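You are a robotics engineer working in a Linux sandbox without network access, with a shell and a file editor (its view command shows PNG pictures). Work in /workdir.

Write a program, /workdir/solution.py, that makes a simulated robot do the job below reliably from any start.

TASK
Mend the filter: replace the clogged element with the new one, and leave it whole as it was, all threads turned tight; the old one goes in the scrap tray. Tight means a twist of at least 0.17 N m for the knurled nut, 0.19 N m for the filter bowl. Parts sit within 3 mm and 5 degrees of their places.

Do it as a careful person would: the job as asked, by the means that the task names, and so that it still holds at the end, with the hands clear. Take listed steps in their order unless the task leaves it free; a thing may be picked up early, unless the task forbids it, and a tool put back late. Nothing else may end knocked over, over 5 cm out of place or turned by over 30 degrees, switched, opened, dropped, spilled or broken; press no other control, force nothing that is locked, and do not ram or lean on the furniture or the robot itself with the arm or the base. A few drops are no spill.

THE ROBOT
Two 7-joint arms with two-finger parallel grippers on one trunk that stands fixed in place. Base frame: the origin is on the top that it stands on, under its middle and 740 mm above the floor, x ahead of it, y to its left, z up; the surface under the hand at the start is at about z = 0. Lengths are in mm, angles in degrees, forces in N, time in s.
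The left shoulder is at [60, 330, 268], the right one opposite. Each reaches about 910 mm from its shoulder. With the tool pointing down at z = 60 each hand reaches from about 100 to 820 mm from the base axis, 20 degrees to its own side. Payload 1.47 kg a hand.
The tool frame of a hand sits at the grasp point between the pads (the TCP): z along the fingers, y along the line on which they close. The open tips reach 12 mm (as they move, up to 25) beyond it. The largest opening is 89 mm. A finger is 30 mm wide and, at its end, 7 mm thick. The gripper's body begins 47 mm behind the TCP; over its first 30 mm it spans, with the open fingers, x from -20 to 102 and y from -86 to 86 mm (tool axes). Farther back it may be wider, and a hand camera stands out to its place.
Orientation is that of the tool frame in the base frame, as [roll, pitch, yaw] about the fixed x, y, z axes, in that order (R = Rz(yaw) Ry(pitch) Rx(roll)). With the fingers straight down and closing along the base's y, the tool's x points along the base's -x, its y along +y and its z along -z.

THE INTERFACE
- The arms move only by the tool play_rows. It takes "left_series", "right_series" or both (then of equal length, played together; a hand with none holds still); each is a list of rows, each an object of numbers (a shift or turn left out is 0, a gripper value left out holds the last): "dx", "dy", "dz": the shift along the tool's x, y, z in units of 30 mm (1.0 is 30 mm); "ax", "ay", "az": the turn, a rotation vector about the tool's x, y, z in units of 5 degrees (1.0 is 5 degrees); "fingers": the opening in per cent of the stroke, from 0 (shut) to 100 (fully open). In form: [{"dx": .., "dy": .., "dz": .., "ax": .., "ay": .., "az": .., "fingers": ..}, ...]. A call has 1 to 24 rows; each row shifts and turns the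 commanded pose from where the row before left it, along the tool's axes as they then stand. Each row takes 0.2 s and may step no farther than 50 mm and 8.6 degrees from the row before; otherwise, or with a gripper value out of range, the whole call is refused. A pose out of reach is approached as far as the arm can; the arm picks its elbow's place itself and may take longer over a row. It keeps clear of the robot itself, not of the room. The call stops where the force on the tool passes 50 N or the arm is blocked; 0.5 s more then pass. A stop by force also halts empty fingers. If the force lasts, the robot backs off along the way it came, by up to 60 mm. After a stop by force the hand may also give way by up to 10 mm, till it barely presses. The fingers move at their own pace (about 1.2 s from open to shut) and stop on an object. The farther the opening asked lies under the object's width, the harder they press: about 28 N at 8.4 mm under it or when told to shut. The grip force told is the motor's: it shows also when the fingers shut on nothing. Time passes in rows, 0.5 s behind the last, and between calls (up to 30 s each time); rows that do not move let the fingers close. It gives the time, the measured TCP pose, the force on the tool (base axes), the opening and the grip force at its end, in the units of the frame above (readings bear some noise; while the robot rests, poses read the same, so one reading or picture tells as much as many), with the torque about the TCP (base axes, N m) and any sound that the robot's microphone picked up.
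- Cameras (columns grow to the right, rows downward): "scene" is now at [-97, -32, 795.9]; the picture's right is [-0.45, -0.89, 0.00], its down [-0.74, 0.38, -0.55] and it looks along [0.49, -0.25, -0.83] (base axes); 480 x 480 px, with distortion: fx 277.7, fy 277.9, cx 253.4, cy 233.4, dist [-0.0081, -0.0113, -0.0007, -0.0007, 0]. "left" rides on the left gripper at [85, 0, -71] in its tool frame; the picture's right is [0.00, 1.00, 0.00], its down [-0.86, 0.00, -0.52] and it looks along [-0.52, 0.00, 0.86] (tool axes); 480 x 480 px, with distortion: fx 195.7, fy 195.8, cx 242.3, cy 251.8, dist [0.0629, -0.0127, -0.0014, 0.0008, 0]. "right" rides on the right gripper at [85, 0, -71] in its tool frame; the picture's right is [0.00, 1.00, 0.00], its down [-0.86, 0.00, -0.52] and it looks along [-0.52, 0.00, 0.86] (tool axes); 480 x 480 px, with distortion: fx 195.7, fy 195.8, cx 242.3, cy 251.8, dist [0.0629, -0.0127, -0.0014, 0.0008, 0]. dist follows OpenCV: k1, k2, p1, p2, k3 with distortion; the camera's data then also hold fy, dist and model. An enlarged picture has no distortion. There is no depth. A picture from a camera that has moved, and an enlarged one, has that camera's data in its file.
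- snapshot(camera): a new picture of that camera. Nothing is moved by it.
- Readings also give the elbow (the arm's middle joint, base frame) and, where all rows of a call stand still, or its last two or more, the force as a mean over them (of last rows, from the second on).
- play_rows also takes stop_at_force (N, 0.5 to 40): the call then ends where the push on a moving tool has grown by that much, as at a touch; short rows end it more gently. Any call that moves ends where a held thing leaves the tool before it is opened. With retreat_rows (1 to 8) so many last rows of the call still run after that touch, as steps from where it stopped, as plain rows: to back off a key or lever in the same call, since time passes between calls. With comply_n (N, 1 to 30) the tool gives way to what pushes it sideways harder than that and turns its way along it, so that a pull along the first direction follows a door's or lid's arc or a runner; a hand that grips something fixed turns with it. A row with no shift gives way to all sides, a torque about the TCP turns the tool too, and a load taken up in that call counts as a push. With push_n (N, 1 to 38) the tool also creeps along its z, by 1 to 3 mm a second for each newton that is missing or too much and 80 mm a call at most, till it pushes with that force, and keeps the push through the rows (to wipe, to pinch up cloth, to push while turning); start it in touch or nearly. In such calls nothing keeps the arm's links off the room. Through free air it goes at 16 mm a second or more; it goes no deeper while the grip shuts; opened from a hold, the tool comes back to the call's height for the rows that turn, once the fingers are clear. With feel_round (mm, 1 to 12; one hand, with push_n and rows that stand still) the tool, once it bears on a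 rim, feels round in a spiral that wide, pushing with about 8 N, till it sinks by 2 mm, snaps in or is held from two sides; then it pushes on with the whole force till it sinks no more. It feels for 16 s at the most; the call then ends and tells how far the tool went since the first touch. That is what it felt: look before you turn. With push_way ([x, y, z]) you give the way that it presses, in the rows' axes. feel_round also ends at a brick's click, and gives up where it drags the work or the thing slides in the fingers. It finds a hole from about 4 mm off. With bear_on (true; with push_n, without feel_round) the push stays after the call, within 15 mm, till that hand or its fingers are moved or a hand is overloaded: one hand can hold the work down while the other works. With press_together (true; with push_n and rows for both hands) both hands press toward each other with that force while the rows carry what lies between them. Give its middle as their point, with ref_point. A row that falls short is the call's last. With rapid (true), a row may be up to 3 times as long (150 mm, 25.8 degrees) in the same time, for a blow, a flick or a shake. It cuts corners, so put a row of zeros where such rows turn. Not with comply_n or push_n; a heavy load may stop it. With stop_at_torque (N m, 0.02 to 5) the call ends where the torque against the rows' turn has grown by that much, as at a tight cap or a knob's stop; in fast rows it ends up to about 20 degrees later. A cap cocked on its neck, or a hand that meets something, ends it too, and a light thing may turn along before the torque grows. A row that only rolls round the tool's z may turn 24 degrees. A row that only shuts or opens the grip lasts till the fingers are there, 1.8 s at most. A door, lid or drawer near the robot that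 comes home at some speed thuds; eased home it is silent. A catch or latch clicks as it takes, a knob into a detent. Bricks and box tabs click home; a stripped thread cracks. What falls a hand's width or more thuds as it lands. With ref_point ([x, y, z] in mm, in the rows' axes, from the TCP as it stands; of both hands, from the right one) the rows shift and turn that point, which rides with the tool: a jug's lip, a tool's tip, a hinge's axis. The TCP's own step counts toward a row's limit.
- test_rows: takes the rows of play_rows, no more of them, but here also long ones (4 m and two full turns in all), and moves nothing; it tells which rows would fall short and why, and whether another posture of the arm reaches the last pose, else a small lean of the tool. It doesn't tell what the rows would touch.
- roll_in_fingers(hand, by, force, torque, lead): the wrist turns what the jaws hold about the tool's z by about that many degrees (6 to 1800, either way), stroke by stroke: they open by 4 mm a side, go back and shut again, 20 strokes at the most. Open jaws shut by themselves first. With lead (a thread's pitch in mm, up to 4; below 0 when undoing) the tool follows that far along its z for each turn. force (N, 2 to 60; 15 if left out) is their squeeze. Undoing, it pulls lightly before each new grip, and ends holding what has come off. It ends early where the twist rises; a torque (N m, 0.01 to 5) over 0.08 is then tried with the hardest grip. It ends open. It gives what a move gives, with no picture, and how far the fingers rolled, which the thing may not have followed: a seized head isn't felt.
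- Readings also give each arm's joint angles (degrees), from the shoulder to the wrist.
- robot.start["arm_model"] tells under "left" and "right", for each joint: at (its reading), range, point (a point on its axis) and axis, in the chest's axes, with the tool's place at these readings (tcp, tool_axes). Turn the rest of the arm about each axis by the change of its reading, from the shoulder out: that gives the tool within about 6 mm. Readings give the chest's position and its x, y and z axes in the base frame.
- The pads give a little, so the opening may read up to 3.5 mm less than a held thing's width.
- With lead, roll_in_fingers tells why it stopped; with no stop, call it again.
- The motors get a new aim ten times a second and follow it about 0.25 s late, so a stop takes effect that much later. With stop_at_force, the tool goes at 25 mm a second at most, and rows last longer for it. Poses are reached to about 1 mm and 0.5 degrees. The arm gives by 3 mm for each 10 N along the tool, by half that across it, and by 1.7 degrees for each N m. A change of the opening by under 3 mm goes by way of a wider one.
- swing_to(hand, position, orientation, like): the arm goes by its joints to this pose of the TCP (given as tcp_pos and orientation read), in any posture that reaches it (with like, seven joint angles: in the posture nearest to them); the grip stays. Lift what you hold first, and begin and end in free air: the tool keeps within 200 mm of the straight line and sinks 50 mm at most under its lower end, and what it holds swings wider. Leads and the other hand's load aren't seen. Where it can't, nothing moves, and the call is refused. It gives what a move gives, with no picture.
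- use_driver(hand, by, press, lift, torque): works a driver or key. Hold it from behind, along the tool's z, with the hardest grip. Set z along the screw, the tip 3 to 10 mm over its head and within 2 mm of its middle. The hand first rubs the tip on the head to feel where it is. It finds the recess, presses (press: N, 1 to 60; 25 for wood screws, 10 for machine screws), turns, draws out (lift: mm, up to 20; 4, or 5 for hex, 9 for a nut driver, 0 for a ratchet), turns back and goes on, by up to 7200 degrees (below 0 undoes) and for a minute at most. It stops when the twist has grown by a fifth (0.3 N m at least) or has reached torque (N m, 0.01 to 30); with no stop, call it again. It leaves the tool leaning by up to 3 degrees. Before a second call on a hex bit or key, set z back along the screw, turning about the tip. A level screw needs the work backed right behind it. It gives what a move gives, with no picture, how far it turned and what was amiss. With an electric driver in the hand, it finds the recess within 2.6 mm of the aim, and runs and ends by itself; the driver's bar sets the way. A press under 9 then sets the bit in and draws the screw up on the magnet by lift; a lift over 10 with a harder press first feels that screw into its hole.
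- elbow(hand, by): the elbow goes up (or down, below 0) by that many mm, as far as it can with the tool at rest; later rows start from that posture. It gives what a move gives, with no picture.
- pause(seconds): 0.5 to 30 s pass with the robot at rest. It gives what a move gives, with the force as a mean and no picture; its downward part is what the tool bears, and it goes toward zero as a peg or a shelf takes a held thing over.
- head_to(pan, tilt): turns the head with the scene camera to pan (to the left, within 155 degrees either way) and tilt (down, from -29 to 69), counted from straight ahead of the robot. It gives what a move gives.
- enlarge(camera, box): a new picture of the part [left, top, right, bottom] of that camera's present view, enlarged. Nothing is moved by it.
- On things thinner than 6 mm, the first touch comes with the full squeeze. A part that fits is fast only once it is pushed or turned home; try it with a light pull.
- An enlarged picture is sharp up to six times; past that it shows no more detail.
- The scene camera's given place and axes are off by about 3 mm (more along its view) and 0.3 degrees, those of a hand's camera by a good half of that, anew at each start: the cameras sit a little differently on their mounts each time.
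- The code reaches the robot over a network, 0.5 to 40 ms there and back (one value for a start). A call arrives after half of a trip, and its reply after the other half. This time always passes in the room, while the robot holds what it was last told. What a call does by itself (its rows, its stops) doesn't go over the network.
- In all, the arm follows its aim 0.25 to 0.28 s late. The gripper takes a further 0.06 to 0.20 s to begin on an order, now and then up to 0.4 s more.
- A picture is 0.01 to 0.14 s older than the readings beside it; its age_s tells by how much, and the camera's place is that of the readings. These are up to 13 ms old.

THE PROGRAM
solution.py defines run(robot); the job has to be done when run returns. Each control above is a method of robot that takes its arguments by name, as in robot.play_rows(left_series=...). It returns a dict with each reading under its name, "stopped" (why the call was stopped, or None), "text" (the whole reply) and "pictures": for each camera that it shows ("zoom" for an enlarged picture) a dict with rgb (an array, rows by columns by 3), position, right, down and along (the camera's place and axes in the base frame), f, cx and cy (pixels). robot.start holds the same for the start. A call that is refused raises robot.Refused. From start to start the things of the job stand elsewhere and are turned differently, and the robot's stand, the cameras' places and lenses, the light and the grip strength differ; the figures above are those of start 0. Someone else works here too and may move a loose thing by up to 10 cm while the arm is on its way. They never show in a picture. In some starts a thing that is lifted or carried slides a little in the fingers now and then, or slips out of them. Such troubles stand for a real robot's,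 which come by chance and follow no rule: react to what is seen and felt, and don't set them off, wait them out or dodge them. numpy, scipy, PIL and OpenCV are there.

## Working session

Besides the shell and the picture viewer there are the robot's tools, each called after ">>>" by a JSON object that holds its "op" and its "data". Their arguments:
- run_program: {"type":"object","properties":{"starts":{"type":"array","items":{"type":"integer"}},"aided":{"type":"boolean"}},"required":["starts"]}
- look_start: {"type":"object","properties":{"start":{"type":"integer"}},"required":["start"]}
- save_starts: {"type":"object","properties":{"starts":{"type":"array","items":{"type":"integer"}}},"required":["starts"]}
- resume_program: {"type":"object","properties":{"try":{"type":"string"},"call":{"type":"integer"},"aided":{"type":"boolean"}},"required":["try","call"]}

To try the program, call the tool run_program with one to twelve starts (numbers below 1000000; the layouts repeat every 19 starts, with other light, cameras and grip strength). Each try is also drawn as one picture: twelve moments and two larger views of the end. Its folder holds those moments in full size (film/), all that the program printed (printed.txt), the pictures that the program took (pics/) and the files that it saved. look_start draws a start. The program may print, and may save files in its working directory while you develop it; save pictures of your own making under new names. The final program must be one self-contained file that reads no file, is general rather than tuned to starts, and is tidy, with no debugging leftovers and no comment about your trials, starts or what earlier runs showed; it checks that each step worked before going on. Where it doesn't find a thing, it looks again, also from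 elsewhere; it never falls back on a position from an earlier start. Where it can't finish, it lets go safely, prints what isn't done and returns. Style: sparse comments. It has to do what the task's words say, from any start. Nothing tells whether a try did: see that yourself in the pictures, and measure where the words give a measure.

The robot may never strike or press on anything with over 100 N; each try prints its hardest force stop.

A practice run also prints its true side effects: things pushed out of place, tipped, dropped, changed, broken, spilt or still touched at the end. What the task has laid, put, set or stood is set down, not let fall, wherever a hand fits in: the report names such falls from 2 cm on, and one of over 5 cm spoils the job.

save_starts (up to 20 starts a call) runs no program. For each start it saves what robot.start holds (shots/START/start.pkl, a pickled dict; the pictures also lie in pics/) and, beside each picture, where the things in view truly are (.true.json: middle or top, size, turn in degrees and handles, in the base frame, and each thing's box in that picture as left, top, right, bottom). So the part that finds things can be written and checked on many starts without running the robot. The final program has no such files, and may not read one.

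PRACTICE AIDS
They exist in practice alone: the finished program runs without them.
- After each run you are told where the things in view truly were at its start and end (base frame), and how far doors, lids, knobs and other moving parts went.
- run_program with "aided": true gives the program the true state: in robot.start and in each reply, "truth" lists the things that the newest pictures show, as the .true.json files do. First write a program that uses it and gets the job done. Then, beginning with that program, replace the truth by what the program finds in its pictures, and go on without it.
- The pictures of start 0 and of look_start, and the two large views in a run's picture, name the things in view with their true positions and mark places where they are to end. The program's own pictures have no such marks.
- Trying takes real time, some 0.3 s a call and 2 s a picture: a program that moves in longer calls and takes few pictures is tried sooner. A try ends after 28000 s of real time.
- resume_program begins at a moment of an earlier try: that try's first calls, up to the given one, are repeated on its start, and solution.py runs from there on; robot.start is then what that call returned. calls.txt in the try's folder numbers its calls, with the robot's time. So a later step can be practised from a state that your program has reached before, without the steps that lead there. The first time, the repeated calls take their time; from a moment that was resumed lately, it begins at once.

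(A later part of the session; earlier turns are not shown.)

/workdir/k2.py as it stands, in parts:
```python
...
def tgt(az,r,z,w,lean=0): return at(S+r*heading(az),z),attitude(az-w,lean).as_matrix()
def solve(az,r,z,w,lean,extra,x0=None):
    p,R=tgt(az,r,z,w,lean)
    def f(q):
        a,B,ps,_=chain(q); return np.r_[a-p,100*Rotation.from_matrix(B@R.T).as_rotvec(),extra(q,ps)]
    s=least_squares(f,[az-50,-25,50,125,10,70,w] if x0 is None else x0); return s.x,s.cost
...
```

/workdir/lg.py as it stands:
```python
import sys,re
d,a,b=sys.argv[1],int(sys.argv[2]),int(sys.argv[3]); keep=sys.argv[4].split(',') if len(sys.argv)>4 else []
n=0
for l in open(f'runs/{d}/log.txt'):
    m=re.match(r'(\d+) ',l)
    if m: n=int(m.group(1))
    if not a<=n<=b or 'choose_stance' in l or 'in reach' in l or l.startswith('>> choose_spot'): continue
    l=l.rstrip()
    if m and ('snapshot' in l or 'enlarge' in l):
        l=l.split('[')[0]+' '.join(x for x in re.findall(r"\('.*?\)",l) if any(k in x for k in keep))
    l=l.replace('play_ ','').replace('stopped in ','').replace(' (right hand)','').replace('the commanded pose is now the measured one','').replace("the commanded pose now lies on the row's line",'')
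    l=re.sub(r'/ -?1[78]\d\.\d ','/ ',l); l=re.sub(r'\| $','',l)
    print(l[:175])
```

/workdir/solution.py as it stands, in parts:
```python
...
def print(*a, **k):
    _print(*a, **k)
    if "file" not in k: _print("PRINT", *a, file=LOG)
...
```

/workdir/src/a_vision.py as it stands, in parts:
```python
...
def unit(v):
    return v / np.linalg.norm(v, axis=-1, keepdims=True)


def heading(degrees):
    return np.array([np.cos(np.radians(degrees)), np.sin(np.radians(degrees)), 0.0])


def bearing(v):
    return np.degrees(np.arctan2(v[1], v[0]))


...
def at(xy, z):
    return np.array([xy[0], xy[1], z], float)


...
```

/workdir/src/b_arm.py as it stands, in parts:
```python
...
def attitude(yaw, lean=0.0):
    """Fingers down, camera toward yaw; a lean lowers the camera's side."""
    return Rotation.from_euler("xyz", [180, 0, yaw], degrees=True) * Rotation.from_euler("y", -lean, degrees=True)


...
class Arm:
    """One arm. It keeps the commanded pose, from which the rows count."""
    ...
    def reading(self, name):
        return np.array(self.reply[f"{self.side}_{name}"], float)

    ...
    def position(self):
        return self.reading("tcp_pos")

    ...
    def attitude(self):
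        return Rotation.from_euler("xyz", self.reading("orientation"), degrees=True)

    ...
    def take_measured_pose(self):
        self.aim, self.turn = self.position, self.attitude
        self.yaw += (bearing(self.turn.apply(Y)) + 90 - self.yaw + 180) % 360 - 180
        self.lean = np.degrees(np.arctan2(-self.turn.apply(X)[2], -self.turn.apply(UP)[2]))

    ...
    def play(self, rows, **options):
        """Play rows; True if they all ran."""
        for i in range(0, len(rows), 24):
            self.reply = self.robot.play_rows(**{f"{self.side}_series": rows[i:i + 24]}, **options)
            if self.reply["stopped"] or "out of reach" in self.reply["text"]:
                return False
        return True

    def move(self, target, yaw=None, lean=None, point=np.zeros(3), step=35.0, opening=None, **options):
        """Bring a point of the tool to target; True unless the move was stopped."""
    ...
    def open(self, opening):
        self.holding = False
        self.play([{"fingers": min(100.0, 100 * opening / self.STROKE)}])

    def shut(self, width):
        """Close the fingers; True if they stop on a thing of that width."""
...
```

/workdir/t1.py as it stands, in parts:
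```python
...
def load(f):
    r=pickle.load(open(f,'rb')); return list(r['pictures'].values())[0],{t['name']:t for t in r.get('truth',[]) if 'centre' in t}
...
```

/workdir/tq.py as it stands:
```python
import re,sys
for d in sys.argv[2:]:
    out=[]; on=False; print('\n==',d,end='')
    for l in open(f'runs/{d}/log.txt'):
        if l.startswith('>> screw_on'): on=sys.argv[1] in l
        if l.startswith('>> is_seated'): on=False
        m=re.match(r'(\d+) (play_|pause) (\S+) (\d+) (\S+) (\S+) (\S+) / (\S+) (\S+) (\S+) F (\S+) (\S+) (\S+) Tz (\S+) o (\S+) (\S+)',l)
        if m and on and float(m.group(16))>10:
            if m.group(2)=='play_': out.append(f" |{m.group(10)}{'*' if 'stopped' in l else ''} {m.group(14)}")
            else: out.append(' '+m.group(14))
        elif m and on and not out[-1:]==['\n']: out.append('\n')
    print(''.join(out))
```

```bash
cd /workdir && cp solution.py solution_015.py && cat > e1.py <<'EOF'

def run(robot):
    arm = Arm(robot, "right")
    arm.aim, arm.lean = arm.position, 0.0
    arm.turn = attitude(arm.yaw, 0)
    home = np.array([335.0, -305.0, 135.0]) + [-0.8, 0, 0]
    for off in ((1.5, 0), (0, -1.5), (-2, 1.5), (2.5, -2), (0, 0), (-1, -1)):
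        arm.move(at(arm.aim, 137)); arm.move(home + [*off, 0])
        out = [off]
        for k in range(3):
            arm.move(at(arm.aim, 104), step=1.3, stop_at_force=4.0)
            out.append(np.round(arm.position - home + [0, 0, 108], 1).tolist())
            if arm.position[2] < 113: break
            t = arm.reply["time_s"]
            arm.play([{}] * 2, push_n=10.0, feel_round=4.0)
            extra = [l for l in arm.reply["text"].split("\n") if not l.startswith(("time_s", "left_", "right_", "chest", "head pan")) and "allow a turn" not in l]
            out.append(("feel", round(arm.reply["time_s"] - t, 1), np.round(arm.position - home + [0, 0, 108], 1).tolist(), arm.reading("contact_force").tolist(), arm.reading("orientation").tolist(), extra))
            arm.aim = arm.position
            if arm.position[2] < 113: break
        print(*out)
EOF
cat src/a_vision.py src/b_arm.py > solution.py; cat >> solution.py <<'EOF'
class R:
    def __init__(s, r): s.r = r; s.Refused = r.Refused; s.start = dict(r.start)
    def __getattr__(s, n): return getattr(s.r, n)
EOF
python - <<'EOF'
import pickle
d=pickle.load(open('/workdir/shots/0/start.pkl','rb')); print(d.keys())
EOF
sed -n '1,30p' exp.py; grep -n "^26[01] " runs/015_start12/calls.txt | cut -c1-200
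```

```text
dict_keys(['stopped', 'text', 'time_s', 'left_tcp_pos', 'left_orientation', 'left_contact_force', 'left_wrist_torque', 'left_opening', 'left_finger_force', 'left_joint angles', 'left_elbow', 'right_tcp_pos', 'right_orientation', 'right_contact_force', 'right_wrist_torque', 'right_opening', 'right_finger_force', 'right_joint angles', 'right_elbow', 'chest position', 'chest axes', 'head pan, tilt', 'pictures', 'arm_model'])
def run(robot):
    b=B(robot); h='right'
    b.verbose=False
    import builtins
    def snap(c,name,box=None):
        r=robot.snapshot(camera=c) if box is None else robot.enlarge(camera=c,box=box)
        r['pose']=pose(b.r,h)[0],pose(b.r,h)[1].as_matrix()
        pickle.dump(r,open(name+'.pkl','wb')); return {t['name']:t for t in r['truth']}
    def st(n): pass #print(n,b.r['right_tcp_pos'],np.round(b.r['right_joint angles']),b.r['right_elbow'])
    b.move('left',[400,320,430],down(-135))
    p=b.cmd[h][0]
    b.move(h,[330,-320,340],down(-160)); st('in')
    swing(b,h,[330,-290,330],-10,25); st('s1')
    T=snap(h,'s1')
    b.move(h,[300,-110,330],down(20)); st('s2')
    T.update(snap(h,'s2'))
    snap('scene','scene')
    F=np.array(T['knurled nut']['centre'][:2]); E=np.array(T['new element']['centre'][:2])
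    az=np.degrees(np.arctan2(F[1]+330,F[0]-60))
    swing(b,h,[*F,300],az-25,25)
    snap(h,'fhigh',[182,130,302,250])
    for i,(dy,z) in enumerate(((-115,170),(-25,150),(65,170))):
        b.move(h,[*F,z],down(az+dy)); st('f%d'%i)
        snap(h,'f%d'%i,[182,200,302,320])
    b.move(h,[*F,220],down(az))
    az=np.degrees(np.arctan2(E[1]+330,E[0]-60)); r=np.hypot(E[1]+330,E[0]-60)
    u=np.array([np.cos(np.radians(az)),np.sin(np.radians(az))])
    H=E+u*max(0,260-r)
    b.move(h,[*H,220],down(az-(90 if r>400 else 0))); st('e')
    snap(h,'e')
260:260 340.9 s play_rows
261:261 341.6 s play_rows
```

```bash
cd /workdir && cat > resume_head.py <<'EOF'

import pickle
class Fake:
    def __init__(s, robot, n): s.r, s.Refused, s.start = robot, robot.Refused, pickle.load(open(f"/workdir/shots/{n}/start.pkl", "rb"))
    def __getattr__(s, n): return getattr(s.r, n)
def extra(reply): return [l for l in reply["text"].split("\n") if not l.startswith(("time_s", "left_", "right_", "chest", "head pan")) and "allow a turn" not in l]
EOF
sed -i 's/    arm = Arm(robot, "right")/    arm = Arm(Fake(robot, 12), "right"); arm.reply = robot.start; arm.yaw = 0; arm.take_measured_pose()/' e1.py
sed -i 's/extra = \[l.*/ex = extra(arm.reply)/; s/tolist(), extra))/tolist(), ex))/' e1.py
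cat src/a_vision.py src/b_arm.py resume_head.py e1.py > solution.py; python -m py_compile solution.py
```

```text
(no output)
```

>>> {"op": "resume_program", "data": {"try": "015_start12", "call": 261, "aided": true}}

```text
start 12: the program ran to its end; ended at 394 s after 24 calls; force stops 0; side effects: filter disc is still touched; picture: runs/016_start12/film.png
truly, at the start (base frame, mm): new element middle [311.0, -62.0, 25.0], turned 92.0 degrees; blue end disc middle [335.0, -305.0, 89.0], turned -90.0 degrees; knurled nut middle [335.0, -305.0, 101.0], turned -90.0 degrees; filter bowl middle [335.0, -305.0, 77.0], turned -90.0 degrees; clogged element middle [335.0, -305.0, 59.0], turned -90.0 degrees; scrap tray top [325.0, -495.0, 4.0], turned -90.0 degrees; leaflet middle [555.0, -328.0, 133.0], turned -77.0 degrees; scrap tray middle [325.0, -495.0, 15.0], turned -90.0 degrees; yellow plug middle [367.0, 99.0, 6.0], turned -180.0 degrees; purple plug middle [296.0, 151.0, 7.0], turned -180.0 degrees; green plug middle [227.0, 121.0, 6.0], turned 180.0 degrees; blue plug middle [331.0, 199.0, 7.0], turned -180.0 degrees; red plug middle [262.0, 181.0, 6.0], turned 180.0 degrees
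truly, at the end (base frame, mm): new element middle [336.0, -305.0, 59.0], turned 50.0 degrees; blue end disc middle [335.0, -305.0, 89.0], turned -81.0 degrees; knurled nut middle [325.0, -166.0, 8.0], turned 27.0 degrees; filter bowl middle [195.0, -106.0, 43.0], turned -59.0 degrees; clogged element middle [328.0, -496.0, 29.0], turned -126.0 degrees; scrap tray top [325.0, -495.0, 4.0], turned -90.0 degrees; leaflet middle [555.0, -328.0, 133.0], turned -77.0 degrees; scrap tray middle [325.0, -495.0, 15.0], turned -90.0 degrees; wiring chart middle [624.0, 365.0, 133.0], turned -90.0 degrees; yellow plug middle [367.0, 99.0, 6.0], turned -180.0 degrees; blue plug middle [331.0, 199.0, 7.0], turned -180.0 degrees
(1.5, 0) [1.8, -0.3, 92.6] ('feel', 7.1, [1.9, 0.3, 83.6], [0.8, -0.4, 1.0], [179.7, -0.4, -5.3], ['the right tool went since the first touch: [-0.2, 0.8, 0.0]', 'stopped in row 2 (right hand): it sank and bears again, or is held from two sides; the commanded pose is now the measured one'])
(0, -1.5) [0.5, -1.5, 101.6] ('feel', 3.2, [2.3, -0.1, 83.5], [-0.2, -1.0, 0.4], [179.8, -0.5, -5.3], ['the right tool went since the first touch: [0.9, 1.2, -18.0]', 'stopped in row 2 (right hand): it sank and bears again, or is held from two sides; the commanded pose is now the measured one'])
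(-2, 1.5) [-1.3, 1.6, 101.5] ('feel', 4.8, [1.5, -0.5, 83.4], [0.3, 0.7, 0.9], [179.9, -1.2, -5.3], ['the right tool went since the first touch: [1.9, -2.3, -18.1]', 'stopped in row 2 (right hand): it sank and bears again, or is held from two sides; the commanded pose is now the measured one'])
(2.5, -2) [2.3, -2.3, 101.4] ('feel', 5.2, [2.1, -0.4, 83.3], [0.5, 0.1, 0.6], [179.8, -1.6, -5.2], ['the right tool went since the first touch: [-0.9, 1.7, -18.1]', 'stopped in row 2 (right hand): it sank and bears again, or is held from two sides; the commanded pose is now the measured one'])
(0, 0) [-0.2, -0.8, 101.2] ('feel', 3.7, [1.4, -0.4, 83.1], [0.5, 0.5, 0.9], [180.0, -1.9, -5.1], ['the right tool went since the first touch: [0.3, 0.1, -9.0]', 'stopped in row 2 (right hand): it sank and bears again, or is held from two sides; the commanded pose is now the measured one'])
(-1, -1) [0.7, -0.8, 94.2] ('feel', 3.6, [2.0, -0.3, 83.1], [0.0, -0.8, 1.3], [179.8, -1.3, -5.0], ['the right tool went since the first touch: [1.1, 0.4, -9.0]', 'stopped in row 2 (right hand): it sank and bears again, or is held from two sides; the commanded pose is now the measured one'])
```

```bash
cd /workdir && python tq.py nut 015_start12 015_start13 014_start0| cut -c1-330 | grep -v '^ |[-0-9.]* [-0-9.]*$'; python tq.py bowl 015_start12 015_start13 014_start0 014_start3 | cut -c1-330 | grep -v '^ |[-0-9.]* [-0-9.]*$'
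```

```text
== 015_start12 |-99.7 0.0
 |92.0 -0.04 |-100.0 0.05
 |92.1 0.01 |-99.8 0.04
 |92.1 0.03 |-99.9 0.05
 |92.0 0.0 |-100.0 0.01
 |91.9 0.04 |-99.9 0.01
 |91.7 -0.04 |-99.9 -0.01
 |91.9 0.0 |-100.0 0.03
 |91.9 0.0 |-100.2 -0.01
 |91.7 0.02 |-100.5 -0.01
 |91.8 0.02 |-100.3 0.02
 |91.6 0.01 |-100.5 0.02
 |91.6 -0.01 |40.6* -0.02 |36.7 0.09 |32.8 0.14 |28.7 0.08 |24.9 0.15 |20.8 0.17 |17.1 0.18 |12.9 0.24 |11.0 0.27 |8.9 0.25 |7.3 0.28 |5.3 0.31


== 015_start13 |-59.7 0.04 |-66.9 0.03
 |124.6 0.02 |-67.2 -0.01
 |124.9 0.02 |-67.1 0.03
 |124.8 -0.03 |-67.0 0.05
 |124.7 -0.01 |-67.0 0.03
 |124.9 0.04 |-67.3 -0.03
 |124.5 0.01 |-67.2 0.03
 |124.8 0.02 |-67.3 0.03
 |124.6 -0.02 |-67.3 -0.01
 |124.6 -0.02 |-67.3 0.0
 |124.5 0.04 |-67.4 0.0
 |124.5 0.02 |24.5* -0.09 |20.8 0.02 |16.6 0.09 |12.8 0.11 |8.7 0.17 |5.1 0.2 |0.9 0.22 |-2.8 0.22 |-6.8 0.36 |-9.0 0.32


== 014_start0 |-73.1 -0.01 |-80.7 -0.01
 |111.5 -0.03 |-81.0 0.02
 |111.3 -0.01 |-81.0 0.01
 |111.4 -0.01 |-80.7 0.01
 |111.2 -0.02 |-80.9 -0.01
 |111.5 0.03 |-80.6 0.01
 |111.4 0.04 |-80.7 0.03
 |111.2 0.0 |-80.9 0.02
 |111.0 0.01 |-80.8 -0.02
 |111.2 0.0 |-81.1 -0.05
 |111.1 -0.02 |-80.8 -0.01
 |111.1 -0.03 |-81.2 -0.02
 |111.3 0.01 |11.7* -0.08 0.0 -0.03 -0.03 |7.3 0.25 0.04 0.07 0.03 |2.3 0.33 0.17 0.1 0.1 |-2.4 0.28 0.18 0.16 0.08 |-7.6 0.28 0.2 0.19 0.08 |-13.1 0.23 0.13 0.11 0.13 |-18.2 0.13 0.19 0.14 0.03 |-22.8 0.08 0.04 0.03 -0.12 |-27.9 0.11 0.11 0.18 0.02
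 |111.7 -0.06 |110.8* -0.13 -0.09 0.03 -0.01 |106.6 0.21 0.16 0.08 0.14 |101.4 0.16 0.09 0.03 -0.01 |96.3 0.16 0.05 -0.02 0.03 |91.6 0.17 0.11 0.06 0.12 |87.1 0.3 0.22 0.09 0.05 |81.6 0.28 0.06 0.09 0.12 |76.7 0.25 0.12 0.03 0.08 |71.6 0.2 0.08 0.13 0.01
 |112.0 -0.01 |110.7* -0.17 -0.08 0.01 -0.05 |106.5 0.25 0.11 0.14 0.03 |101.5 0.16 0.12 0.03 -0.02 |96.2 0.14 0.06 -0.05 0.05 |91.5 0.17 0.03 0.0 -0.02 |86.6 0.28 0.17 0.05 0.08 |81.5 0.3 0.21 0.12 0.09 |76.4 0.21 0.04 0.16 0.21 |71.3 0.22 0.09 0.11 0.13
 |112.0 0.06 |111.6* -0.11 -0.03 0.02 0.08 |107.5 0.23 0.3 0.13 0.03 |102.4 0.14 0.16 0.08 0.09 |97.4 0.15 0.08 0.06 0.04 |91.9 0.11 0.04 0.0 -0.04 |87.4 0.24 0.09 0.13 0.18 |82.7 0.43 0.27 0.24 0.2


== 015_start12 |-92.0 0.01 |-99.9 0.01
 |92.2 -0.02 |-99.9 -0.02
 |92.2 0.03 |-100.0 0.02
 |92.0 -0.02 |-100.0 -0.02
 |92.0 0.05 |-100.1 -0.05
 |92.0 -0.02 |-9.9* -0.2 |-13.2 0.2 |-16.8 0.22 |-20.9 0.3 |-23.0 0.36


== 015_start13 |-67.0 -0.02
 |124.6 -0.04 |-67.3 0.03
 |124.8 0.04 |-67.3 0.06
 |124.9 -0.01 |-67.4 0.05
 |124.7 0.01 |-67.6 0.06
 |124.9 -0.01 |19.8* 0.05 |16.2 0.09 |12.2 0.17 |8.4 -0.01 |4.6 -0.02 |2.1 1.12


== 014_start0 |-80.6 0.04
 |111.6 -0.01 |-80.7 0.08
 |111.2 0.02 |-80.8 -0.02
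 |111.4 0.02 |-80.7 0.02
 |111.4 0.03 |-81.0 0.05
 |111.5 -0.01 |10.1* -0.17 -0.15 -0.16 -0.14 |5.8 0.21 0.2 0.2 0.24 |0.8 0.31 0.25 0.27 0.27 |-4.0 0.35 0.31 0.36 0.33 |-7.0 0.34 0.32 0.3 0.33 |-8.8 0.99 0.99 0.95 0.99


== 014_start3 |-80.1 0.05
 |111.7 0.01 |-80.5 0.05
 |111.4 0.02 |-80.3 0.06
 |111.7 0.04 |-80.2 -0.03
 |111.6 0.01 |-80.2 -0.06
 |111.6 0.0 |8.7* -0.09 -0.14 -0.15 -0.14 |4.7 0.25 0.23 0.22 0.21 |-0.3 0.3 0.29 0.29 0.27 |-4.9 0.31 0.36 0.35 0.32 |-8.2 0.35 0.31 0.35 0.34 |-10.4 0.71 0.73 0.71 0.72
```

```bash
cd /workdir && grep -n "torque\|>> tighten\|>> screw_on" runs/015_start12/log.txt | cut -c1-230; python lg.py 015_start12 560 566 | cut -c1-150
```

```text
640:>> screw_on knurled nut
713:570 play_ 782.4 24 335.5 -304.8 121.5 / -179.9 0.3 40.6 F -0.5 0.0 -0.3 Tz -0.02 o 24.7 28.1 J1 -23.1 el -256.0 | stopped in row 8 (right hand): the torque grew by the amount asked; the commanded pose is now the measured one
714:>> tighten knurled nut
778:>> screw_on filter bowl
810:641 play_ 887.0 24 334.3 -305.0 104.2 / -179.8 0.2 -9.9 F 0.4 0.0 1.1 Tz -0.2 o 54.8 27.5 J1 -35.7 el -217.0 | stopped in row 15 (right hand): the torque grew by the amount asked; the commanded pose is now the measured one
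811:>> tighten filter bowl
560 764.5 1 335.6 -306.0 123.4 / 0.3 -100.3 F 0.4 -0.3 -0.4 Tz -0.03 o 36.6 0.0 J1 -49.5 el -148.7 |
561 766.8 9 334.9 -306.5 122.7 / -0.1 91.9 F -0.3 -0.5 -0.2 Tz 0.02 o 36.6 0.0 J1 -13.5 el -288.8 |
562 767.5 1 335.2 -306.4 123.1 / -0.1 91.6 F 0.5 0.3 1.0 Tz 0.0 o 36.6 0.2 J1 -13.6 el -287.8 |
563 768.8 1 335.1 -305.8 123.0 / -0.1 91.6 F -0.6 0.0 0.4 Tz 0.01 o 24.4 28.4 J1 -13.5 el -287.8 |
564 774.1 24 335.0 -304.6 122.4 / 0.1 -100.5 F -3.1 1.9 -1.1 Tz 0.02 o 23.8 28.0 J1 -49.1 el -147.3 |
565 775.3 1 336.0 -304.8 122.9 / 0.2 -100.2 F 0.6 -0.4 -0.4 Tz -0.01 o 36.5 0.0 J1 -49.1 el -147.3 |
566 776.0 1 335.4 -305.7 122.9 / 0.2 -100.2 F 1.4 0.3 1.0 Tz 0.01 o 36.5 0.1 J1 -49.1 el -147.3 |
```

```bash
cd /workdir && cat > e2.py <<'EOF'

def run(robot):
    arm = Arm(Fake(robot, 12), "right"); arm.reply = robot.start; arm.yaw = 0; arm.take_measured_pose()
    arm.lean = 0; arm.turn = attitude(arm.yaw, 0)
    def nut():
        r = robot.enlarge(camera="right", box=[200, 240, 290, 330])
        return [t for t in r["truth"] if t["name"] == "knurled nut" and "centre" in t][0]["yaw"]
    def steps(d, n):
        out = []
        for _ in range(n):
            arm.move(arm.aim, arm.yaw + d)
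            a = arm.reading("wrist_torque")[2]
            out.append(f"{arm.reading('orientation')[2]:.0f}/{nut():.0f}:{a:.2f}")
        print(*out)
    print("start", arm.yaw, nut())
    steps(3, 8)
    steps(-4, 26)
    steps(3, 18)
    arm.open(36); 
    arm.reply = robot.roll_in_fingers(hand="right", by=90, force=30, torque=0.25, lead=1)
    print(extra(arm.reply), nut(), arm.reading("orientation"))
    arm.take_measured_pose()
    arm.shut(24.8)
    steps(3, 14)
EOF
cat src/a_vision.py src/b_arm.py resume_head.py e2.py > solution.py; python -m py_compile solution.py
```

```text
(no output)
```

>>> {"op": "resume_program", "data": {"try": "015_start12", "call": 570, "aided": true}}

```text
start 12: the program ran to its end; ended at 849 s after 137 calls; force stops 0; side effects: filter nut is still touched; picture: runs/017_start12/film.png
truly, at the start (base frame, mm): new element middle [311.0, -62.0, 25.0], turned 92.0 degrees; blue end disc middle [335.0, -305.0, 89.0], turned -90.0 degrees; knurled nut middle [335.0, -305.0, 101.0], turned -90.0 degrees; filter bowl middle [335.0, -305.0, 77.0], turned -90.0 degrees; clogged element middle [335.0, -305.0, 59.0], turned -90.0 degrees; scrap tray top [325.0, -495.0, 4.0], turned -90.0 degrees; leaflet middle [555.0, -328.0, 133.0], turned -77.0 degrees; scrap tray middle [325.0, -495.0, 15.0], turned -90.0 degrees; yellow plug middle [367.0, 99.0, 6.0], turned -180.0 degrees; purple plug middle [296.0, 151.0, 7.0], turned -180.0 degrees; green plug middle [227.0, 121.0, 6.0], turned 180.0 degrees; blue plug middle [331.0, 199.0, 7.0], turned -180.0 degrees; red plug middle [262.0, 181.0, 6.0], turned 180.0 degrees
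truly, at the end (base frame, mm): new element middle [335.0, -305.0, 59.0], turned 49.0 degrees; blue end disc middle [335.0, -304.0, 89.0], turned -81.0 degrees; knurled nut middle [335.0, -305.0, 101.0], turned -127.0 degrees; filter bowl middle [195.0, -106.0, 43.0], turned -59.0 degrees; clogged element middle [328.0, -496.0, 29.0], turned -126.0 degrees; scrap tray top [325.0, -495.0, 4.0], turned -90.0 degrees; leaflet middle [555.0, -328.0, 133.0], turned -77.0 degrees; scrap tray middle [325.0, -495.0, 15.0], turned -90.0 degrees; wiring chart middle [624.0, 365.0, 133.0], turned -90.0 degrees; yellow plug middle [367.0, 99.0, 6.0], turned -180.0 degrees; blue plug middle [331.0, 199.0, 7.0], turned -180.0 degrees
start 27.30000000000001 -149.0
30/-146:-0.04 33/-143:0.03 37/-140:-0.08 40/-137:-0.06 42/-134:-0.03 45/-131:-0.01 49/-128:0.02 51/-125:-0.01
48/-129:0.04 44/-133:0.04 39/-137:-0.05 35/-141:0.04 32/-145:0.09 28/-149:0.03 24/-153:0.15 20/-156:0.16 16/-156:0.10 12/-157:0.03 8/-158:0.16 4/-161:0.26 -0/-164:0.23 -4/-167:0.24 -8/-169:0.33 -12/-171:0.28 -16/-171:0.27 -20/-171:0.16 -24/-171:0.16 -28/-171:0.15 -32/-171:0.09 -36/-171:0.14 -40/-172:0.27 -44/-172:0.21 -48/-172:0.27 -52/-172:0.20
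-50/-172:-0.01 -47/-172:-0.13 -44/-172:-0.14 -41/-172:-0.08 -38/-172:-0.17 -35/-172:-0.17 -32/-170:-0.31 -29/-167:-0.29 -26/-164:-0.14 -23/-161:-0.04 -20/-158:-0.11 -17/-155:-0.14 -14/-152:-0.14 -11/-149:-0.05 -8/-146:-0.07 -5/-143:-0.02 -2/-140:-0.07 1/-137:-0.08
['fingers rolled: 27.0', 'strokes: 2', 'stopped: the twist at the wrist rose to the torque asked for'] -166.0 [180.    0.2  -2.3]
0/-165:-0.15 3/-163:-0.16 6/-160:-0.15 9/-157:-0.10 12/-154:-0.11 16/-151:-0.08 18/-148:-0.10 22/-145:-0.06 25/-142:-0.10 28/-139:-0.07 30/-136:-0.06 34/-133:-0.05 36/-130:-0.05 40/-127:-0.02
```

```bash
cd /workdir && cat > e3.py <<'EOF'

def run(robot):
    arm = Arm(Fake(robot, 12), "right"); arm.reply = robot.start; arm.yaw = 0; arm.take_measured_pose()
    arm.lean = 0; arm.turn = attitude(arm.yaw, 0)
    name = "knurled nut" if arm.reading("opening") < 30 else "filter bowl"
    width = 24.8 if name[0] == "k" else 56
    def nut():
        r = robot.enlarge(camera="right", box=[200, 240, 290, 330])
        return [t for t in r["truth"] if t["name"] == name and "centre" in t][0]["yaw"]
    print("start", arm.yaw, nut(), arm.position)
    def roll(t):
        t0 = arm.reply["time_s"]
        arm.reply = robot.roll_in_fingers(hand="right", by=90, force=30, torque=t, lead=1 if width < 30 else 2)
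        print(t, extra(arm.reply), nut(), arm.position, arm.reading("orientation"), arm.reading("opening"), round(arm.reply["time_s"] - t0, 1), arm.reply["stopped"], [k for k in arm.reply if not k.startswith(("left", "right"))])
        arm.take_measured_pose()
    roll(0.27); roll(0.27); roll(0.45)
    for back in (40, 70, 170):
        arm.shut(width); arm.roll(back); print("back", nut())
        roll(0.27)
EOF
cat src/a_vision.py src/b_arm.py resume_head.py e3.py > solution.py; python -m py_compile solution.py
```

```text
(no output)
```

>>> {"op": "resume_program", "data": {"try": "015_start12", "call": 570, "aided": true}}

```text
start 12: the program ran to its end; ended at 853 s after 22 calls; force stops 0; side effects: none; picture: runs/018_start12/film.png
truly, at the start (base frame, mm): new element middle [311.0, -62.0, 25.0], turned 92.0 degrees; blue end disc middle [335.0, -305.0, 89.0], turned -90.0 degrees; knurled nut middle [335.0, -305.0, 101.0], turned -90.0 degrees; filter bowl middle [335.0, -305.0, 77.0], turned -90.0 degrees; clogged element middle [335.0, -305.0, 59.0], turned -90.0 degrees; scrap tray top [325.0, -495.0, 4.0], turned -90.0 degrees; leaflet middle [555.0, -328.0, 133.0], turned -77.0 degrees; scrap tray middle [325.0, -495.0, 15.0], turned -90.0 degrees; yellow plug middle [367.0, 99.0, 6.0], turned -180.0 degrees; purple plug middle [296.0, 151.0, 7.0], turned -180.0 degrees; green plug middle [227.0, 121.0, 6.0], turned 180.0 degrees; blue plug middle [331.0, 199.0, 7.0], turned -180.0 degrees; red plug middle [262.0, 181.0, 6.0], turned 180.0 degrees
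truly, at the end (base frame, mm): new element middle [335.0, -305.0, 59.0], turned 49.0 degrees; blue end disc middle [335.0, -304.0, 89.0], turned -81.0 degrees; knurled nut middle [335.0, -305.0, 101.0], turned -112.0 degrees; filter bowl middle [195.0, -106.0, 43.0], turned -59.0 degrees; clogged element middle [328.0, -496.0, 29.0], turned -126.0 degrees; scrap tray top [325.0, -495.0, 4.0], turned -90.0 degrees; leaflet middle [555.0, -328.0, 133.0], turned -77.0 degrees; scrap tray middle [325.0, -495.0, 15.0], turned -90.0 degrees; wiring chart middle [624.0, 365.0, 133.0], turned -90.0 degrees; yellow plug middle [367.0, 99.0, 6.0], turned -180.0 degrees; blue plug middle [331.0, 199.0, 7.0], turned -180.0 degrees
start 27.30000000000001 -149.0 [ 335.5 -304.7  122.1]
0.27 ['fingers rolled: 27.0', 'strokes: 2', 'stopped: the twist at the wrist rose to the torque asked for'] -170.0 [ 335.7 -304.7  122.2] [-179.9    0.2   22. ] 37.7 13.1 the twist at the wrist rose to the torque asked for ['stopped', 'text', 'time_s', 'chest position', 'chest axes', 'head pan, tilt', 'fingers rolled', 'strokes', 'truth', 'pictures']
0.27 ['fingers rolled: 29.0', 'strokes: 2', 'stopped: the twist at the wrist rose to the torque asked for'] -171.0 [ 335.9 -305.   122. ] [180.    0.2 -10.1] 37.7 14.3 the twist at the wrist rose to the torque asked for ['stopped', 'text', 'time_s', 'chest position', 'chest axes', 'head pan, tilt', 'fingers rolled', 'strokes', 'truth', 'pictures']
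0.45 ['fingers rolled: 90.0', 'strokes: 2'] -172.0 [ 335.3 -305.1  121.8] [ 179.8    0.2 -100.3] 37.7 8.6 None ['stopped', 'text', 'time_s', 'chest position', 'chest axes', 'head pan, tilt', 'fingers rolled', 'strokes', 'truth', 'pictures']
back -136.0
0.27 ['fingers rolled: 21.0', 'strokes: 2', 'stopped: the twist at the wrist rose to the torque asked for'] -170.0 [ 334.9 -305.5  121.6] [ 1.798e+02  1.000e-01 -9.570e+01] 37.6 13.0 the twist at the wrist rose to the torque asked for ['stopped', 'text', 'time_s', 'chest position', 'chest axes', 'head pan, tilt', 'fingers rolled', 'strokes', 'truth', 'pictures']
back -101.0
0.27 ['fingers rolled: 90.0', 'strokes: 2'] -172.0 [ 334.7 -305.6  121.5] [ 179.7    0.2 -115.4] 36.7 7.1 None ['stopped', 'text', 'time_s', 'chest position', 'chest axes', 'head pan, tilt', 'fingers rolled', 'strokes', 'truth', 'pictures']
back -21.0
0.27 ['fingers rolled: 90.0', 'strokes: 2'] -112.0 [ 335.8 -305.5  121.7] [-179.9    0.2  -35.5] 37.7 7.2 None ['stopped', 'text', 'time_s', 'chest position', 'chest axes', 'head pan, tilt', 'fingers rolled', 'strokes', 'truth', 'pictures']
```

>>> {"op": "resume_program", "data": {"try": "015_start12", "call": 641, "aided": true}}

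```text
start 12: the program ran to its end; ended at 968 s after 22 calls; force stops 0; side effects: none; picture: runs/019_start12/film.png
truly, at the start (base frame, mm): new element middle [311.0, -62.0, 25.0], turned 92.0 degrees; blue end disc middle [335.0, -305.0, 89.0], turned -90.0 degrees; knurled nut middle [335.0, -305.0, 101.0], turned -90.0 degrees; filter bowl middle [335.0, -305.0, 77.0], turned -90.0 degrees; clogged element middle [335.0, -305.0, 59.0], turned -90.0 degrees; scrap tray top [325.0, -495.0, 4.0], turned -90.0 degrees; leaflet middle [555.0, -328.0, 133.0], turned -77.0 degrees; scrap tray middle [325.0, -495.0, 15.0], turned -90.0 degrees; yellow plug middle [367.0, 99.0, 6.0], turned -180.0 degrees; purple plug middle [296.0, 151.0, 7.0], turned -180.0 degrees; green plug middle [227.0, 121.0, 6.0], turned 180.0 degrees; blue plug middle [331.0, 199.0, 7.0], turned -180.0 degrees; red plug middle [262.0, 181.0, 6.0], turned 180.0 degrees
truly, at the end (base frame, mm): new element middle [335.0, -305.0, 59.0], turned 49.0 degrees; blue end disc middle [335.0, -304.0, 88.0], turned -81.0 degrees; knurled nut middle [335.0, -305.0, 100.0], turned -170.0 degrees; filter bowl middle [335.0, -305.0, 78.0], turned 66.0 degrees; clogged element middle [328.0, -496.0, 29.0], turned -126.0 degrees; scrap tray top [325.0, -495.0, 4.0], turned -90.0 degrees; scrap tray middle [325.0, -495.0, 15.0], turned -90.0 degrees; leaflet middle [555.0, -328.0, 133.0], turned -77.0 degrees; wiring chart middle [624.0, 365.0, 133.0], turned -90.0 degrees; yellow plug middle [367.0, 99.0, 6.0], turned -180.0 degrees; blue plug middle [331.0, 199.0, 7.0], turned -180.0 degrees; green plug middle [227.0, 121.0, 6.0], turned 180.0 degrees
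start -10.501047204994393 3.0 [ 334.6 -304.9  103.2]
0.27 ['fingers rolled: 1.0', 'strokes: 2', 'stopped: the twist at the wrist rose to the torque asked for'] -9.0 [ 334.4 -304.7  103.1] [-179.7    0.6  -21.7] 68.9 12.1 the twist at the wrist rose to the torque asked for ['stopped', 'text', 'time_s', 'chest position', 'chest axes', 'head pan, tilt', 'fingers rolled', 'strokes', 'truth', 'pictures']
0.27 ['fingers rolled: 1.0', 'strokes: 2', 'stopped: the twist at the wrist rose to the torque asked for'] -12.0 [ 334.1 -304.6  103.2] [-179.7    0.6  -23.9] 68.9 12.3 the twist at the wrist rose to the torque asked for ['stopped', 'text', 'time_s', 'chest position', 'chest axes', 'head pan, tilt', 'fingers rolled', 'strokes', 'truth', 'pictures']
0.45 ['fingers rolled: 2.0', 'strokes: 2', 'stopped: the twist at the wrist rose to the torque asked for'] -15.0 [ 334.5 -304.5  103.2] [-179.8    0.5  -32.5] 68.9 12.7 the twist at the wrist rose to the torque asked for ['stopped', 'text', 'time_s', 'chest position', 'chest axes', 'head pan, tilt', 'fingers rolled', 'strokes', 'truth', 'pictures']
back 25.0
0.27 ['fingers rolled: 30.0', 'strokes: 2', 'stopped: the twist at the wrist rose to the torque asked for'] -13.0 [ 334.1 -305.1  103.9] [-1.797e+02  1.000e-01  8.000e-01] 68.8 13.1 the twist at the wrist rose to the torque asked for ['stopped', 'text', 'time_s', 'chest position', 'chest axes', 'head pan, tilt', 'fingers rolled', 'strokes', 'truth', 'pictures']
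back 57.0
0.27 ['fingers rolled: 62.0', 'strokes: 3', 'stopped: the twist at the wrist rose to the torque asked for'] -14.0 [ 335.  -304.9  103.6] [-1.8e+02 -1.0e-01  1.0e+00] 68.3 14.3 the twist at the wrist rose to the torque asked for ['stopped', 'text', 'time_s', 'chest position', 'chest axes', 'head pan, tilt', 'fingers rolled', 'strokes', 'truth', 'pictures']
back 157.0
0.27 ['fingers rolled: 90.0', 'strokes: 2'] 66.0 [ 336.1 -305.5  104.8] [179.9   0.   81.3] 68.3 7.3 None ['stopped', 'text', 'time_s', 'chest position', 'chest axes', 'head pan, tilt', 'fingers rolled', 'strokes', 'truth', 'pictures']
```

```bash
cd /workdir && cat > k5.py <<'EOF'
from k2 import *
import time
class Chain:
    def __init__(self, model, chest):
        self.rest, self.axes = np.array(model["at"]), unit(np.array(model["axis"]))
        self.points, self.tcp = np.array(model["point"]) + chest, np.array(model["tcp"]) + chest
        self.tool = np.array(model["tool_axes"]).T
        self.limits = np.array(model["range"], float).T + [[8], [-8]]
        self.limits[1, 1], self.limits[0, 5] = -8, 20
    def frames(self, angles):
        turn, shift, points = np.eye(3), np.zeros(3), []
        for point, spin in zip(self.points, self.axes * np.radians(angles - self.rest)[:, None]):
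            points.append(turn @ point + shift)
            turn = turn @ cv2.Rodrigues(spin)[0]
            shift = points[-1] - turn @ point
        return turn @ self.tcp + shift, turn @ self.tool, np.array(points)
    def posture(self, tcp, yaw, lean):
        wanted = attitude(yaw, lean).as_matrix()
        def misfit(angles):
            place, turn, points = self.frames(angles)
            elbow, wrist = points[[3, 5]] - points[0]
            aside = elbow @ heading(bearing(wrist) + 90)
            return np.r_[place - tcp, 200 * (turn - wanted).ravel(),
                         0.01 * (aside - 130), 0.03 * min(elbow[1], 0), 0.05 * min(elbow[2] - 150, 0), 0.03*min(np.hypot(*points[3,:2])-200,0)]
        azimuth = bearing(tcp - 250 * wanted[:, 2] - self.points[0])
        guess = np.clip([azimuth - 50, -35, 50, 140, 20, 70, azimuth - yaw], *(self.limits + [[1], [-1]]))
        found = least_squares(misfit, guess, bounds=self.limits, xtol=1e-4,ftol=1e-5)
        return found.x, np.linalg.norm(found.fun)
C=Chain(M,np.array([0,0,268.]))
def PP(az,r,z,w,lean=0): return C.posture(at(S+r*heading(az),z),az-w,lean)
def dev(qa,qb,a,b):
    out=[]
    for f in (.25,.5,.75):
        p,R,_=C.frames(qa+(qb-qa)*f); pt,Rt=tgt(*(np.array(a)+(np.array(b)-a)*f))
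        out.append(np.r_[p-pt, np.degrees(np.linalg.norm(cv2.Rodrigues(R@Rt.T)[0]))])
    out=np.array(out); return 'dz %.0f..%.0f xy %.0f ang %.0f'%(out[:,2].min(),out[:,2].max(),np.hypot(out[:,0],out[:,1]).max(),out[:,3].max())
if __name__=='__main__':
  t=time.time()
  for a in ((45,247,200,0),(45,247,105,105),(45,247,105,-87),(45,187,162,0),(45,318,162,0),(5,276,162,0),(-5,166,45,0,20),(-5,166,160,0,20),(-4,216,45,0,10),(-4,216,45,0,0),(62,115,40,0,30),(62,115,160,0,30),(62,115,40,50,30),(62,115,160,50,30),(80,168,40,50,30),(80,168,160,50,30),(80,168,160,80,30),(81,299,160,0),(81,299,160,50,20),(70,400,30,0),(70,400,200,0),(60,560,30,0),(40,380,30,90,-60),(40,380,30,-90,-60),(40,380,30,140,-60),(40,380,30,-140,-60),(40,500,30,0,-60),(40,500,30,45,-60),(40,500,30,-45,-60),(40,400,30,160,30),(40,400,30,-160,30),(-25,225,330,-15),(45,330,330,25)):
    q,c=PP(*a); print(a,np.round(q).astype(int),np.round(C.frames(q)[2][3]).astype(int),round(c,1))
  print(time.time()-t)
  for a,b in (((24,300,150,0,0),(60,400,150,0,0)),((24,300,150,100,0),(45,400,150,-80,0)),((38,285,170,10,10),(-4,216,170,0,10)),((38,285,170,10,30),(62,115,170,50,30)),((38,285,170,10,30),(38,285,170,100,30)),((38,285,170,10,0),(38,400,170,10,0)),((38,385,170,90,30),(38,385,170,90,-15)),((38,385,170,90,-15),(38,385,170,90,-60))):
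    print(a,b,dev(PP(*a)[0],PP(*b)[0],a,b))
  for a in ((24,300,150,0,0),(45,247,200,0,0),(40,400,150,0,0),(40,340,150,0,0)):
    for L in (0,40,80,200,240):
      left=heading(a[0]+90); q,c=solve(*a,lambda q,ps:(ps[3]-P[1])@left-L); print(a,L,np.round(q),dev(q,PP(*a)[0],a,a))
EOF
python k5.py
```

```text
(45, 247, 200, 0) [  9 -54  31 158  26  73 -25] [-151 -335  478] 0.4
(45, 247, 105, 105) [ 12 -43  39 168  33  52  81] [-111 -331  511] 0.1
(45, 247, 105, -87) [  12  -43   39  168   33   52 -111] [-111 -331  511] 0.1
(45, 187, 162, 0) [ 12 -71  31 170  29  79 -28] [-203 -359  405] 1.4
(45, 318, 162, 0) [ -1 -35  44 151  28  58 -23] [ -75 -291  530] 0.0
(5, 276, 162, 0) [-29 -42  34 159  25  61 -21] [ -67 -225  516] 0.0
(-5, 166, 45, 0, 20) [-50 -32  54 170  31  57 -23] [   8 -203  532] 0.0
(-5, 166, 160, 0, 20) [-35 -47  28 161  16  83 -18] [ -76 -205  502] 0.0
(-4, 216, 45, 0, 10) [-51 -31  57 169  37  47 -26] [  14 -204  534] 0.0
(-4, 216, 45, 0, 0) [-58 -63  75 173  71  65 -46] [-34 -87 412] 3.7
(62, 115, 40, 0, 30) [ 16 -31  57 172  28  63 -22] [ -75 -322  533] 0.0
(62, 115, 160, 0, 30) [ 12 -61  47 162  24  99 -35] [-181 -342  442] 1.1
(62, 115, 40, 50, 30) [-17 -52  71 173  56  83 -17] [-137 -218  461] 0.9
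(62, 115, 160, 50, 30) [  7 -55  27 166  25  98   2] [-156 -333  473] 0.2
(80, 168, 40, 50, 30) [  2 -28  66 166  44  66  -3] [ -63 -287  536] 0.0
(80, 168, 160, 50, 30) [ 13 -49  43 158  33  96  -1] [-137 -337  491] 0.5
(80, 168, 160, 80, 30) [  9 -57  35 164  40  98  18] [-163 -337  465] 0.6
(81, 299, 160, 0) [ 14 -59  59 152  50  76 -42] [-182 -346  441] 1.2
(81, 299, 160, 50, 20) [ 10 -30  57 142  35  78  14] [ -68 -308  536] 0.0
(70, 400, 30, 0) [-38 -30 111 140  48  39 -35] [ -39 -192  512] 0.1
(70, 400, 200, 0) [ -1 -29  64 132  29  64 -24] [ -61 -280  535] 0.0
(60, 560, 30, 0) [-106  -34  165  107   12   41   -8] [ 131 -138  484] 1.0
(40, 380, 30, 90, -60) [-51 -57 119 132  -4  49 122] [ -69 -101  407] 2.5
(40, 380, 30, -90, -60) [-127  -39  137  126   69   92 -167] [ 216 -181  473] 0.2
(40, 380, 30, 140, -60) [-110  -47  162   97  -12   92  156] [ 161 -103  432] 0.9
(40, 380, 30, -140, -60) [-143  -46  167   95   28   99 -167] [ 266 -192  433] 12.8
(40, 500, 30, 0, -60) [ -54  -72  112  144  167   49 -100] [-68 -71 339] 11.4
(40, 500, 30, 45, -60) [-40 -99 116 132  92  20  26] [-130 -112  198] 11.2
(40, 500, 30, -45, -60) [-108  -39  130  135  116   77 -149] [ 163 -143  476] 0.0
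(40, 400, 30, 160, 30) [-64 -23 109 151 113  27  65] [  47 -191  531] 0.3
(40, 400, 30, -160, 30) [ -37  -37   99  151   43   20 -167] [ -55 -177  496] 84.3
(-25, 225, 330, -15) [-45 -52  12 140   9  92 -28] [ -73 -181  489] 0.3
(45, 330, 330, 25) [ -2 -37  34 126  19  86   5] [ -80 -296  528] 0.0
3.302915334701538
(24, 300, 150, 0, 0) (60, 400, 150, 0, 0) dz 2..3 xy 5 ang 2
(24, 300, 150, 100, 0) (45, 400, 150, -80, 0) dz 2..3 xy 5 ang 2
(38, 285, 170, 10, 10) (-4, 216, 170, 0, 10) dz 1..2 xy 2 ang 1
(38, 285, 170, 10, 30) (62, 115, 170, 50, 30) dz 4..9 xy 30 ang 7
(38, 285, 170, 10, 30) (38, 285, 170, 100, 30) dz -7..-5 xy 7 ang 6
(38, 285, 170, 10, 0) (38, 400, 170, 10, 0) dz 2..4 xy 6 ang 3
(38, 385, 170, 90, 30) (38, 385, 170, 90, -15) dz -16..-11 xy 22 ang 8
(38, 385, 170, 90, -15) (38, 385, 170, 90, -60) dz -15..-11 xy 19 ang 7
(24, 300, 150, 0, 0) 0 [ 24. -28.   0. 157.   0.  51.  -0.] dz 9..12 xy 1 ang 1
(24, 300, 150, 0, 0) 40 [  8. -29.  16. 157.  10.  52.  -8.] dz 4..6 xy 1 ang 1
(24, 300, 150, 0, 0) 80 [ -6. -32.  30. 156.  19.  54. -15.] dz 1..1 xy 0 ang 0
(24, 300, 150, 0, 0) 200 [-36. -50.  57. 154.  44.  67. -36.] dz 4..5 xy 1 ang 0
(24, 300, 150, 0, 0) 240 [-44. -60.  61. 152.  52.  75. -43.] dz 9..12 xy 2 ang 1
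(45, 247, 200, 0, 0) 0 [ 45. -46.   0. 159.   0.  67.  -0.] dz 7..9 xy 3 ang 1
(45, 247, 200, 0, 0) 40 [ 35. -47.   9. 159.   7.  67.  -7.] dz 4..5 xy 2 ang 0
(45, 247, 200, 0, 0) 80 [ 25. -48.  18. 159.  14.  69. -14.] dz 1..2 xy 1 ang 0
(45, 247, 200, 0, 0) 200 [ -4. -61.  40. 157.  35.  80. -34.] dz 1..2 xy 1 ang 0
(45, 247, 200, 0, 0) 240 [-14. -68.  45. 155.  41.  86. -41.] dz 4..5 xy 2 ang 0
(40, 400, 150, 0, 0) 0 [ 40.  -7.   0. 139.   0.  49.  -0.] dz 33..48 xy 10 ang 6
(40, 400, 150, 0, 0) 40 [ -9. -11.  48. 138.  10.  49.  -8.] dz 11..15 xy 2 ang 1
(40, 400, 150, 0, 0) 80 [-27. -17.  66. 138.  20.  51. -16.] dz 2..3 xy 0 ang 0
(40, 400, 150, 0, 0) 200 [-46. -44.  78. 135.  48.  67. -37.] dz 2..3 xy 2 ang 0
(40, 400, 150, 0, 0) 240 [-50. -57.  77. 134.  57.  76. -43.] dz 5..7 xy 5 ang 1
(40, 340, 150, 0, 0) 0 [ 40. -19.   0. 150.   0.  49.  -0.] dz 15..21 xy 4 ang 2
(40, 340, 150, 0, 0) 40 [ 18. -20.  22. 150.  10.  50.  -8.] dz 7..10 xy 2 ang 1
(40, 340, 150, 0, 0) 80 [ -0. -24.  40. 149.  20.  52. -16.] dz 2..3 xy 0 ang 0
(40, 340, 150, 0, 0) 200 [-30. -46.  65. 146.  46.  66. -37.] dz 4..5 xy 1 ang 0
(40, 340, 150, 0, 0) 240 [-36. -57.  68. 145.  54.  75. -43.] dz 9..12 xy 2 ang 1
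```

```bash
cd /workdir && cat pm.py; grep -n -B1 "fit clogged\|fit new" runs/015_start12/log.txt runs/015_start13/log.txt | grep -o "^runs/[^/]*\|-[0-9]* enlarge\|fit.*" | paste - - - - | cut -c1-140
```

```text
import sys,pickle,glob
from PIL import Image, ImageDraw
out=sys.argv[1]; cols=int(sys.argv[2]); S=int(sys.argv[3]); fs=sys.argv[4:]
rows=(len(fs)+cols-1)//cols
W=Image.new('RGB',(S*cols,S*rows))
for i,f in enumerate(fs):
    if f.endswith('pkl'):
        r=pickle.load(open(f,'rb')); im=Image.fromarray(list(r['pictures'].values())[0]['rgb'])
    else: im=Image.open(f).convert('RGB')
    im=im.resize((S,S),Image.LANCZOS)
    ImageDraw.Draw(im).text((3,3),f[-32:],fill=(255,255,0))
    W.paste(im,(S*(i%cols),S*(i//cols)))
W.save(out)
runs/015_start12	-206 enlarge	runs/015_start12	fit clogged element [ 326.4 -496.1  144.4] [ -1.   1. 100.] 0.77
runs/015_start12	-217 enlarge	runs/015_start12	fit new element [311.3 -63.2  25. ] [  0.   0. 100.] 0.85
runs/015_start12	-221 enlarge	runs/015_start12	fit new element [311.3 -62.9  25. ] [  0.   0. 100.] 0.72
runs/015_start12	-226 enlarge	runs/015_start12	fit new element [311.  -64.6  23.2] [ -1.  -1. 100.] 0.75
runs/015_start12	-230 enlarge	runs/015_start12	fit new element [ 333.7 -307.2  142.2] [ -0.   0. 100.] 0.81
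runs/015_start12	-241 enlarge	runs/015_start12	fit new element [ 336.5 -305.4   59. ] [  0.   0. 100.] 0.66
runs/015_start13	-200 enlarge	runs/015_start13	fit clogged element [ 275.5 -344.2  144.5] [ -1.   0. 100.] 0.81
runs/015_start13	-212 enlarge	runs/015_start13	fit new element [ 173.7 -180.2   25. ] [  0.   0. 100.] 0.81
runs/015_start13	-217 enlarge	runs/015_start13	fit new element [ 166.7 -175.5   25. ] [  0.   0. 100.] 0.05
runs/015_start13	-222 enlarge	runs/015_start13	fit new element [ 171.4 -117.    25. ] [  0.   0. 100.] 0.89
runs/015_start13	-227 enlarge	runs/015_start13	fit new element [ 171.7 -117.2   25. ] [  0.   0. 100.] 0.73
runs/015_start13	-231 enlarge	runs/015_start13	fit new element [ 172.7 -118.1   23.2] [  1.  -1. 100.] 0.77
runs/015_start13	-235 enlarge	runs/015_start13	fit new element [ 282.6 -156.2  148.4] [ -1.  -1. 100.] 0.78
runs/015_start13	-245 enlarge	runs/015_start13	fit new element [ 285.1 -155.3   59. ] [  0.   0. 100.] 0.72
```

```bash
cd /workdir && python pm.py pics/oldnew.png 3 330 runs/015_start12/p0206.pkl runs/015_start12/p0217.pkl runs/015_start12/p0241.pkl runs/015_start13/p0200.pkl runs/015_start13/p0222.pkl runs/015_start13/p0245.pkl && echo ok
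```

```text
ok
```

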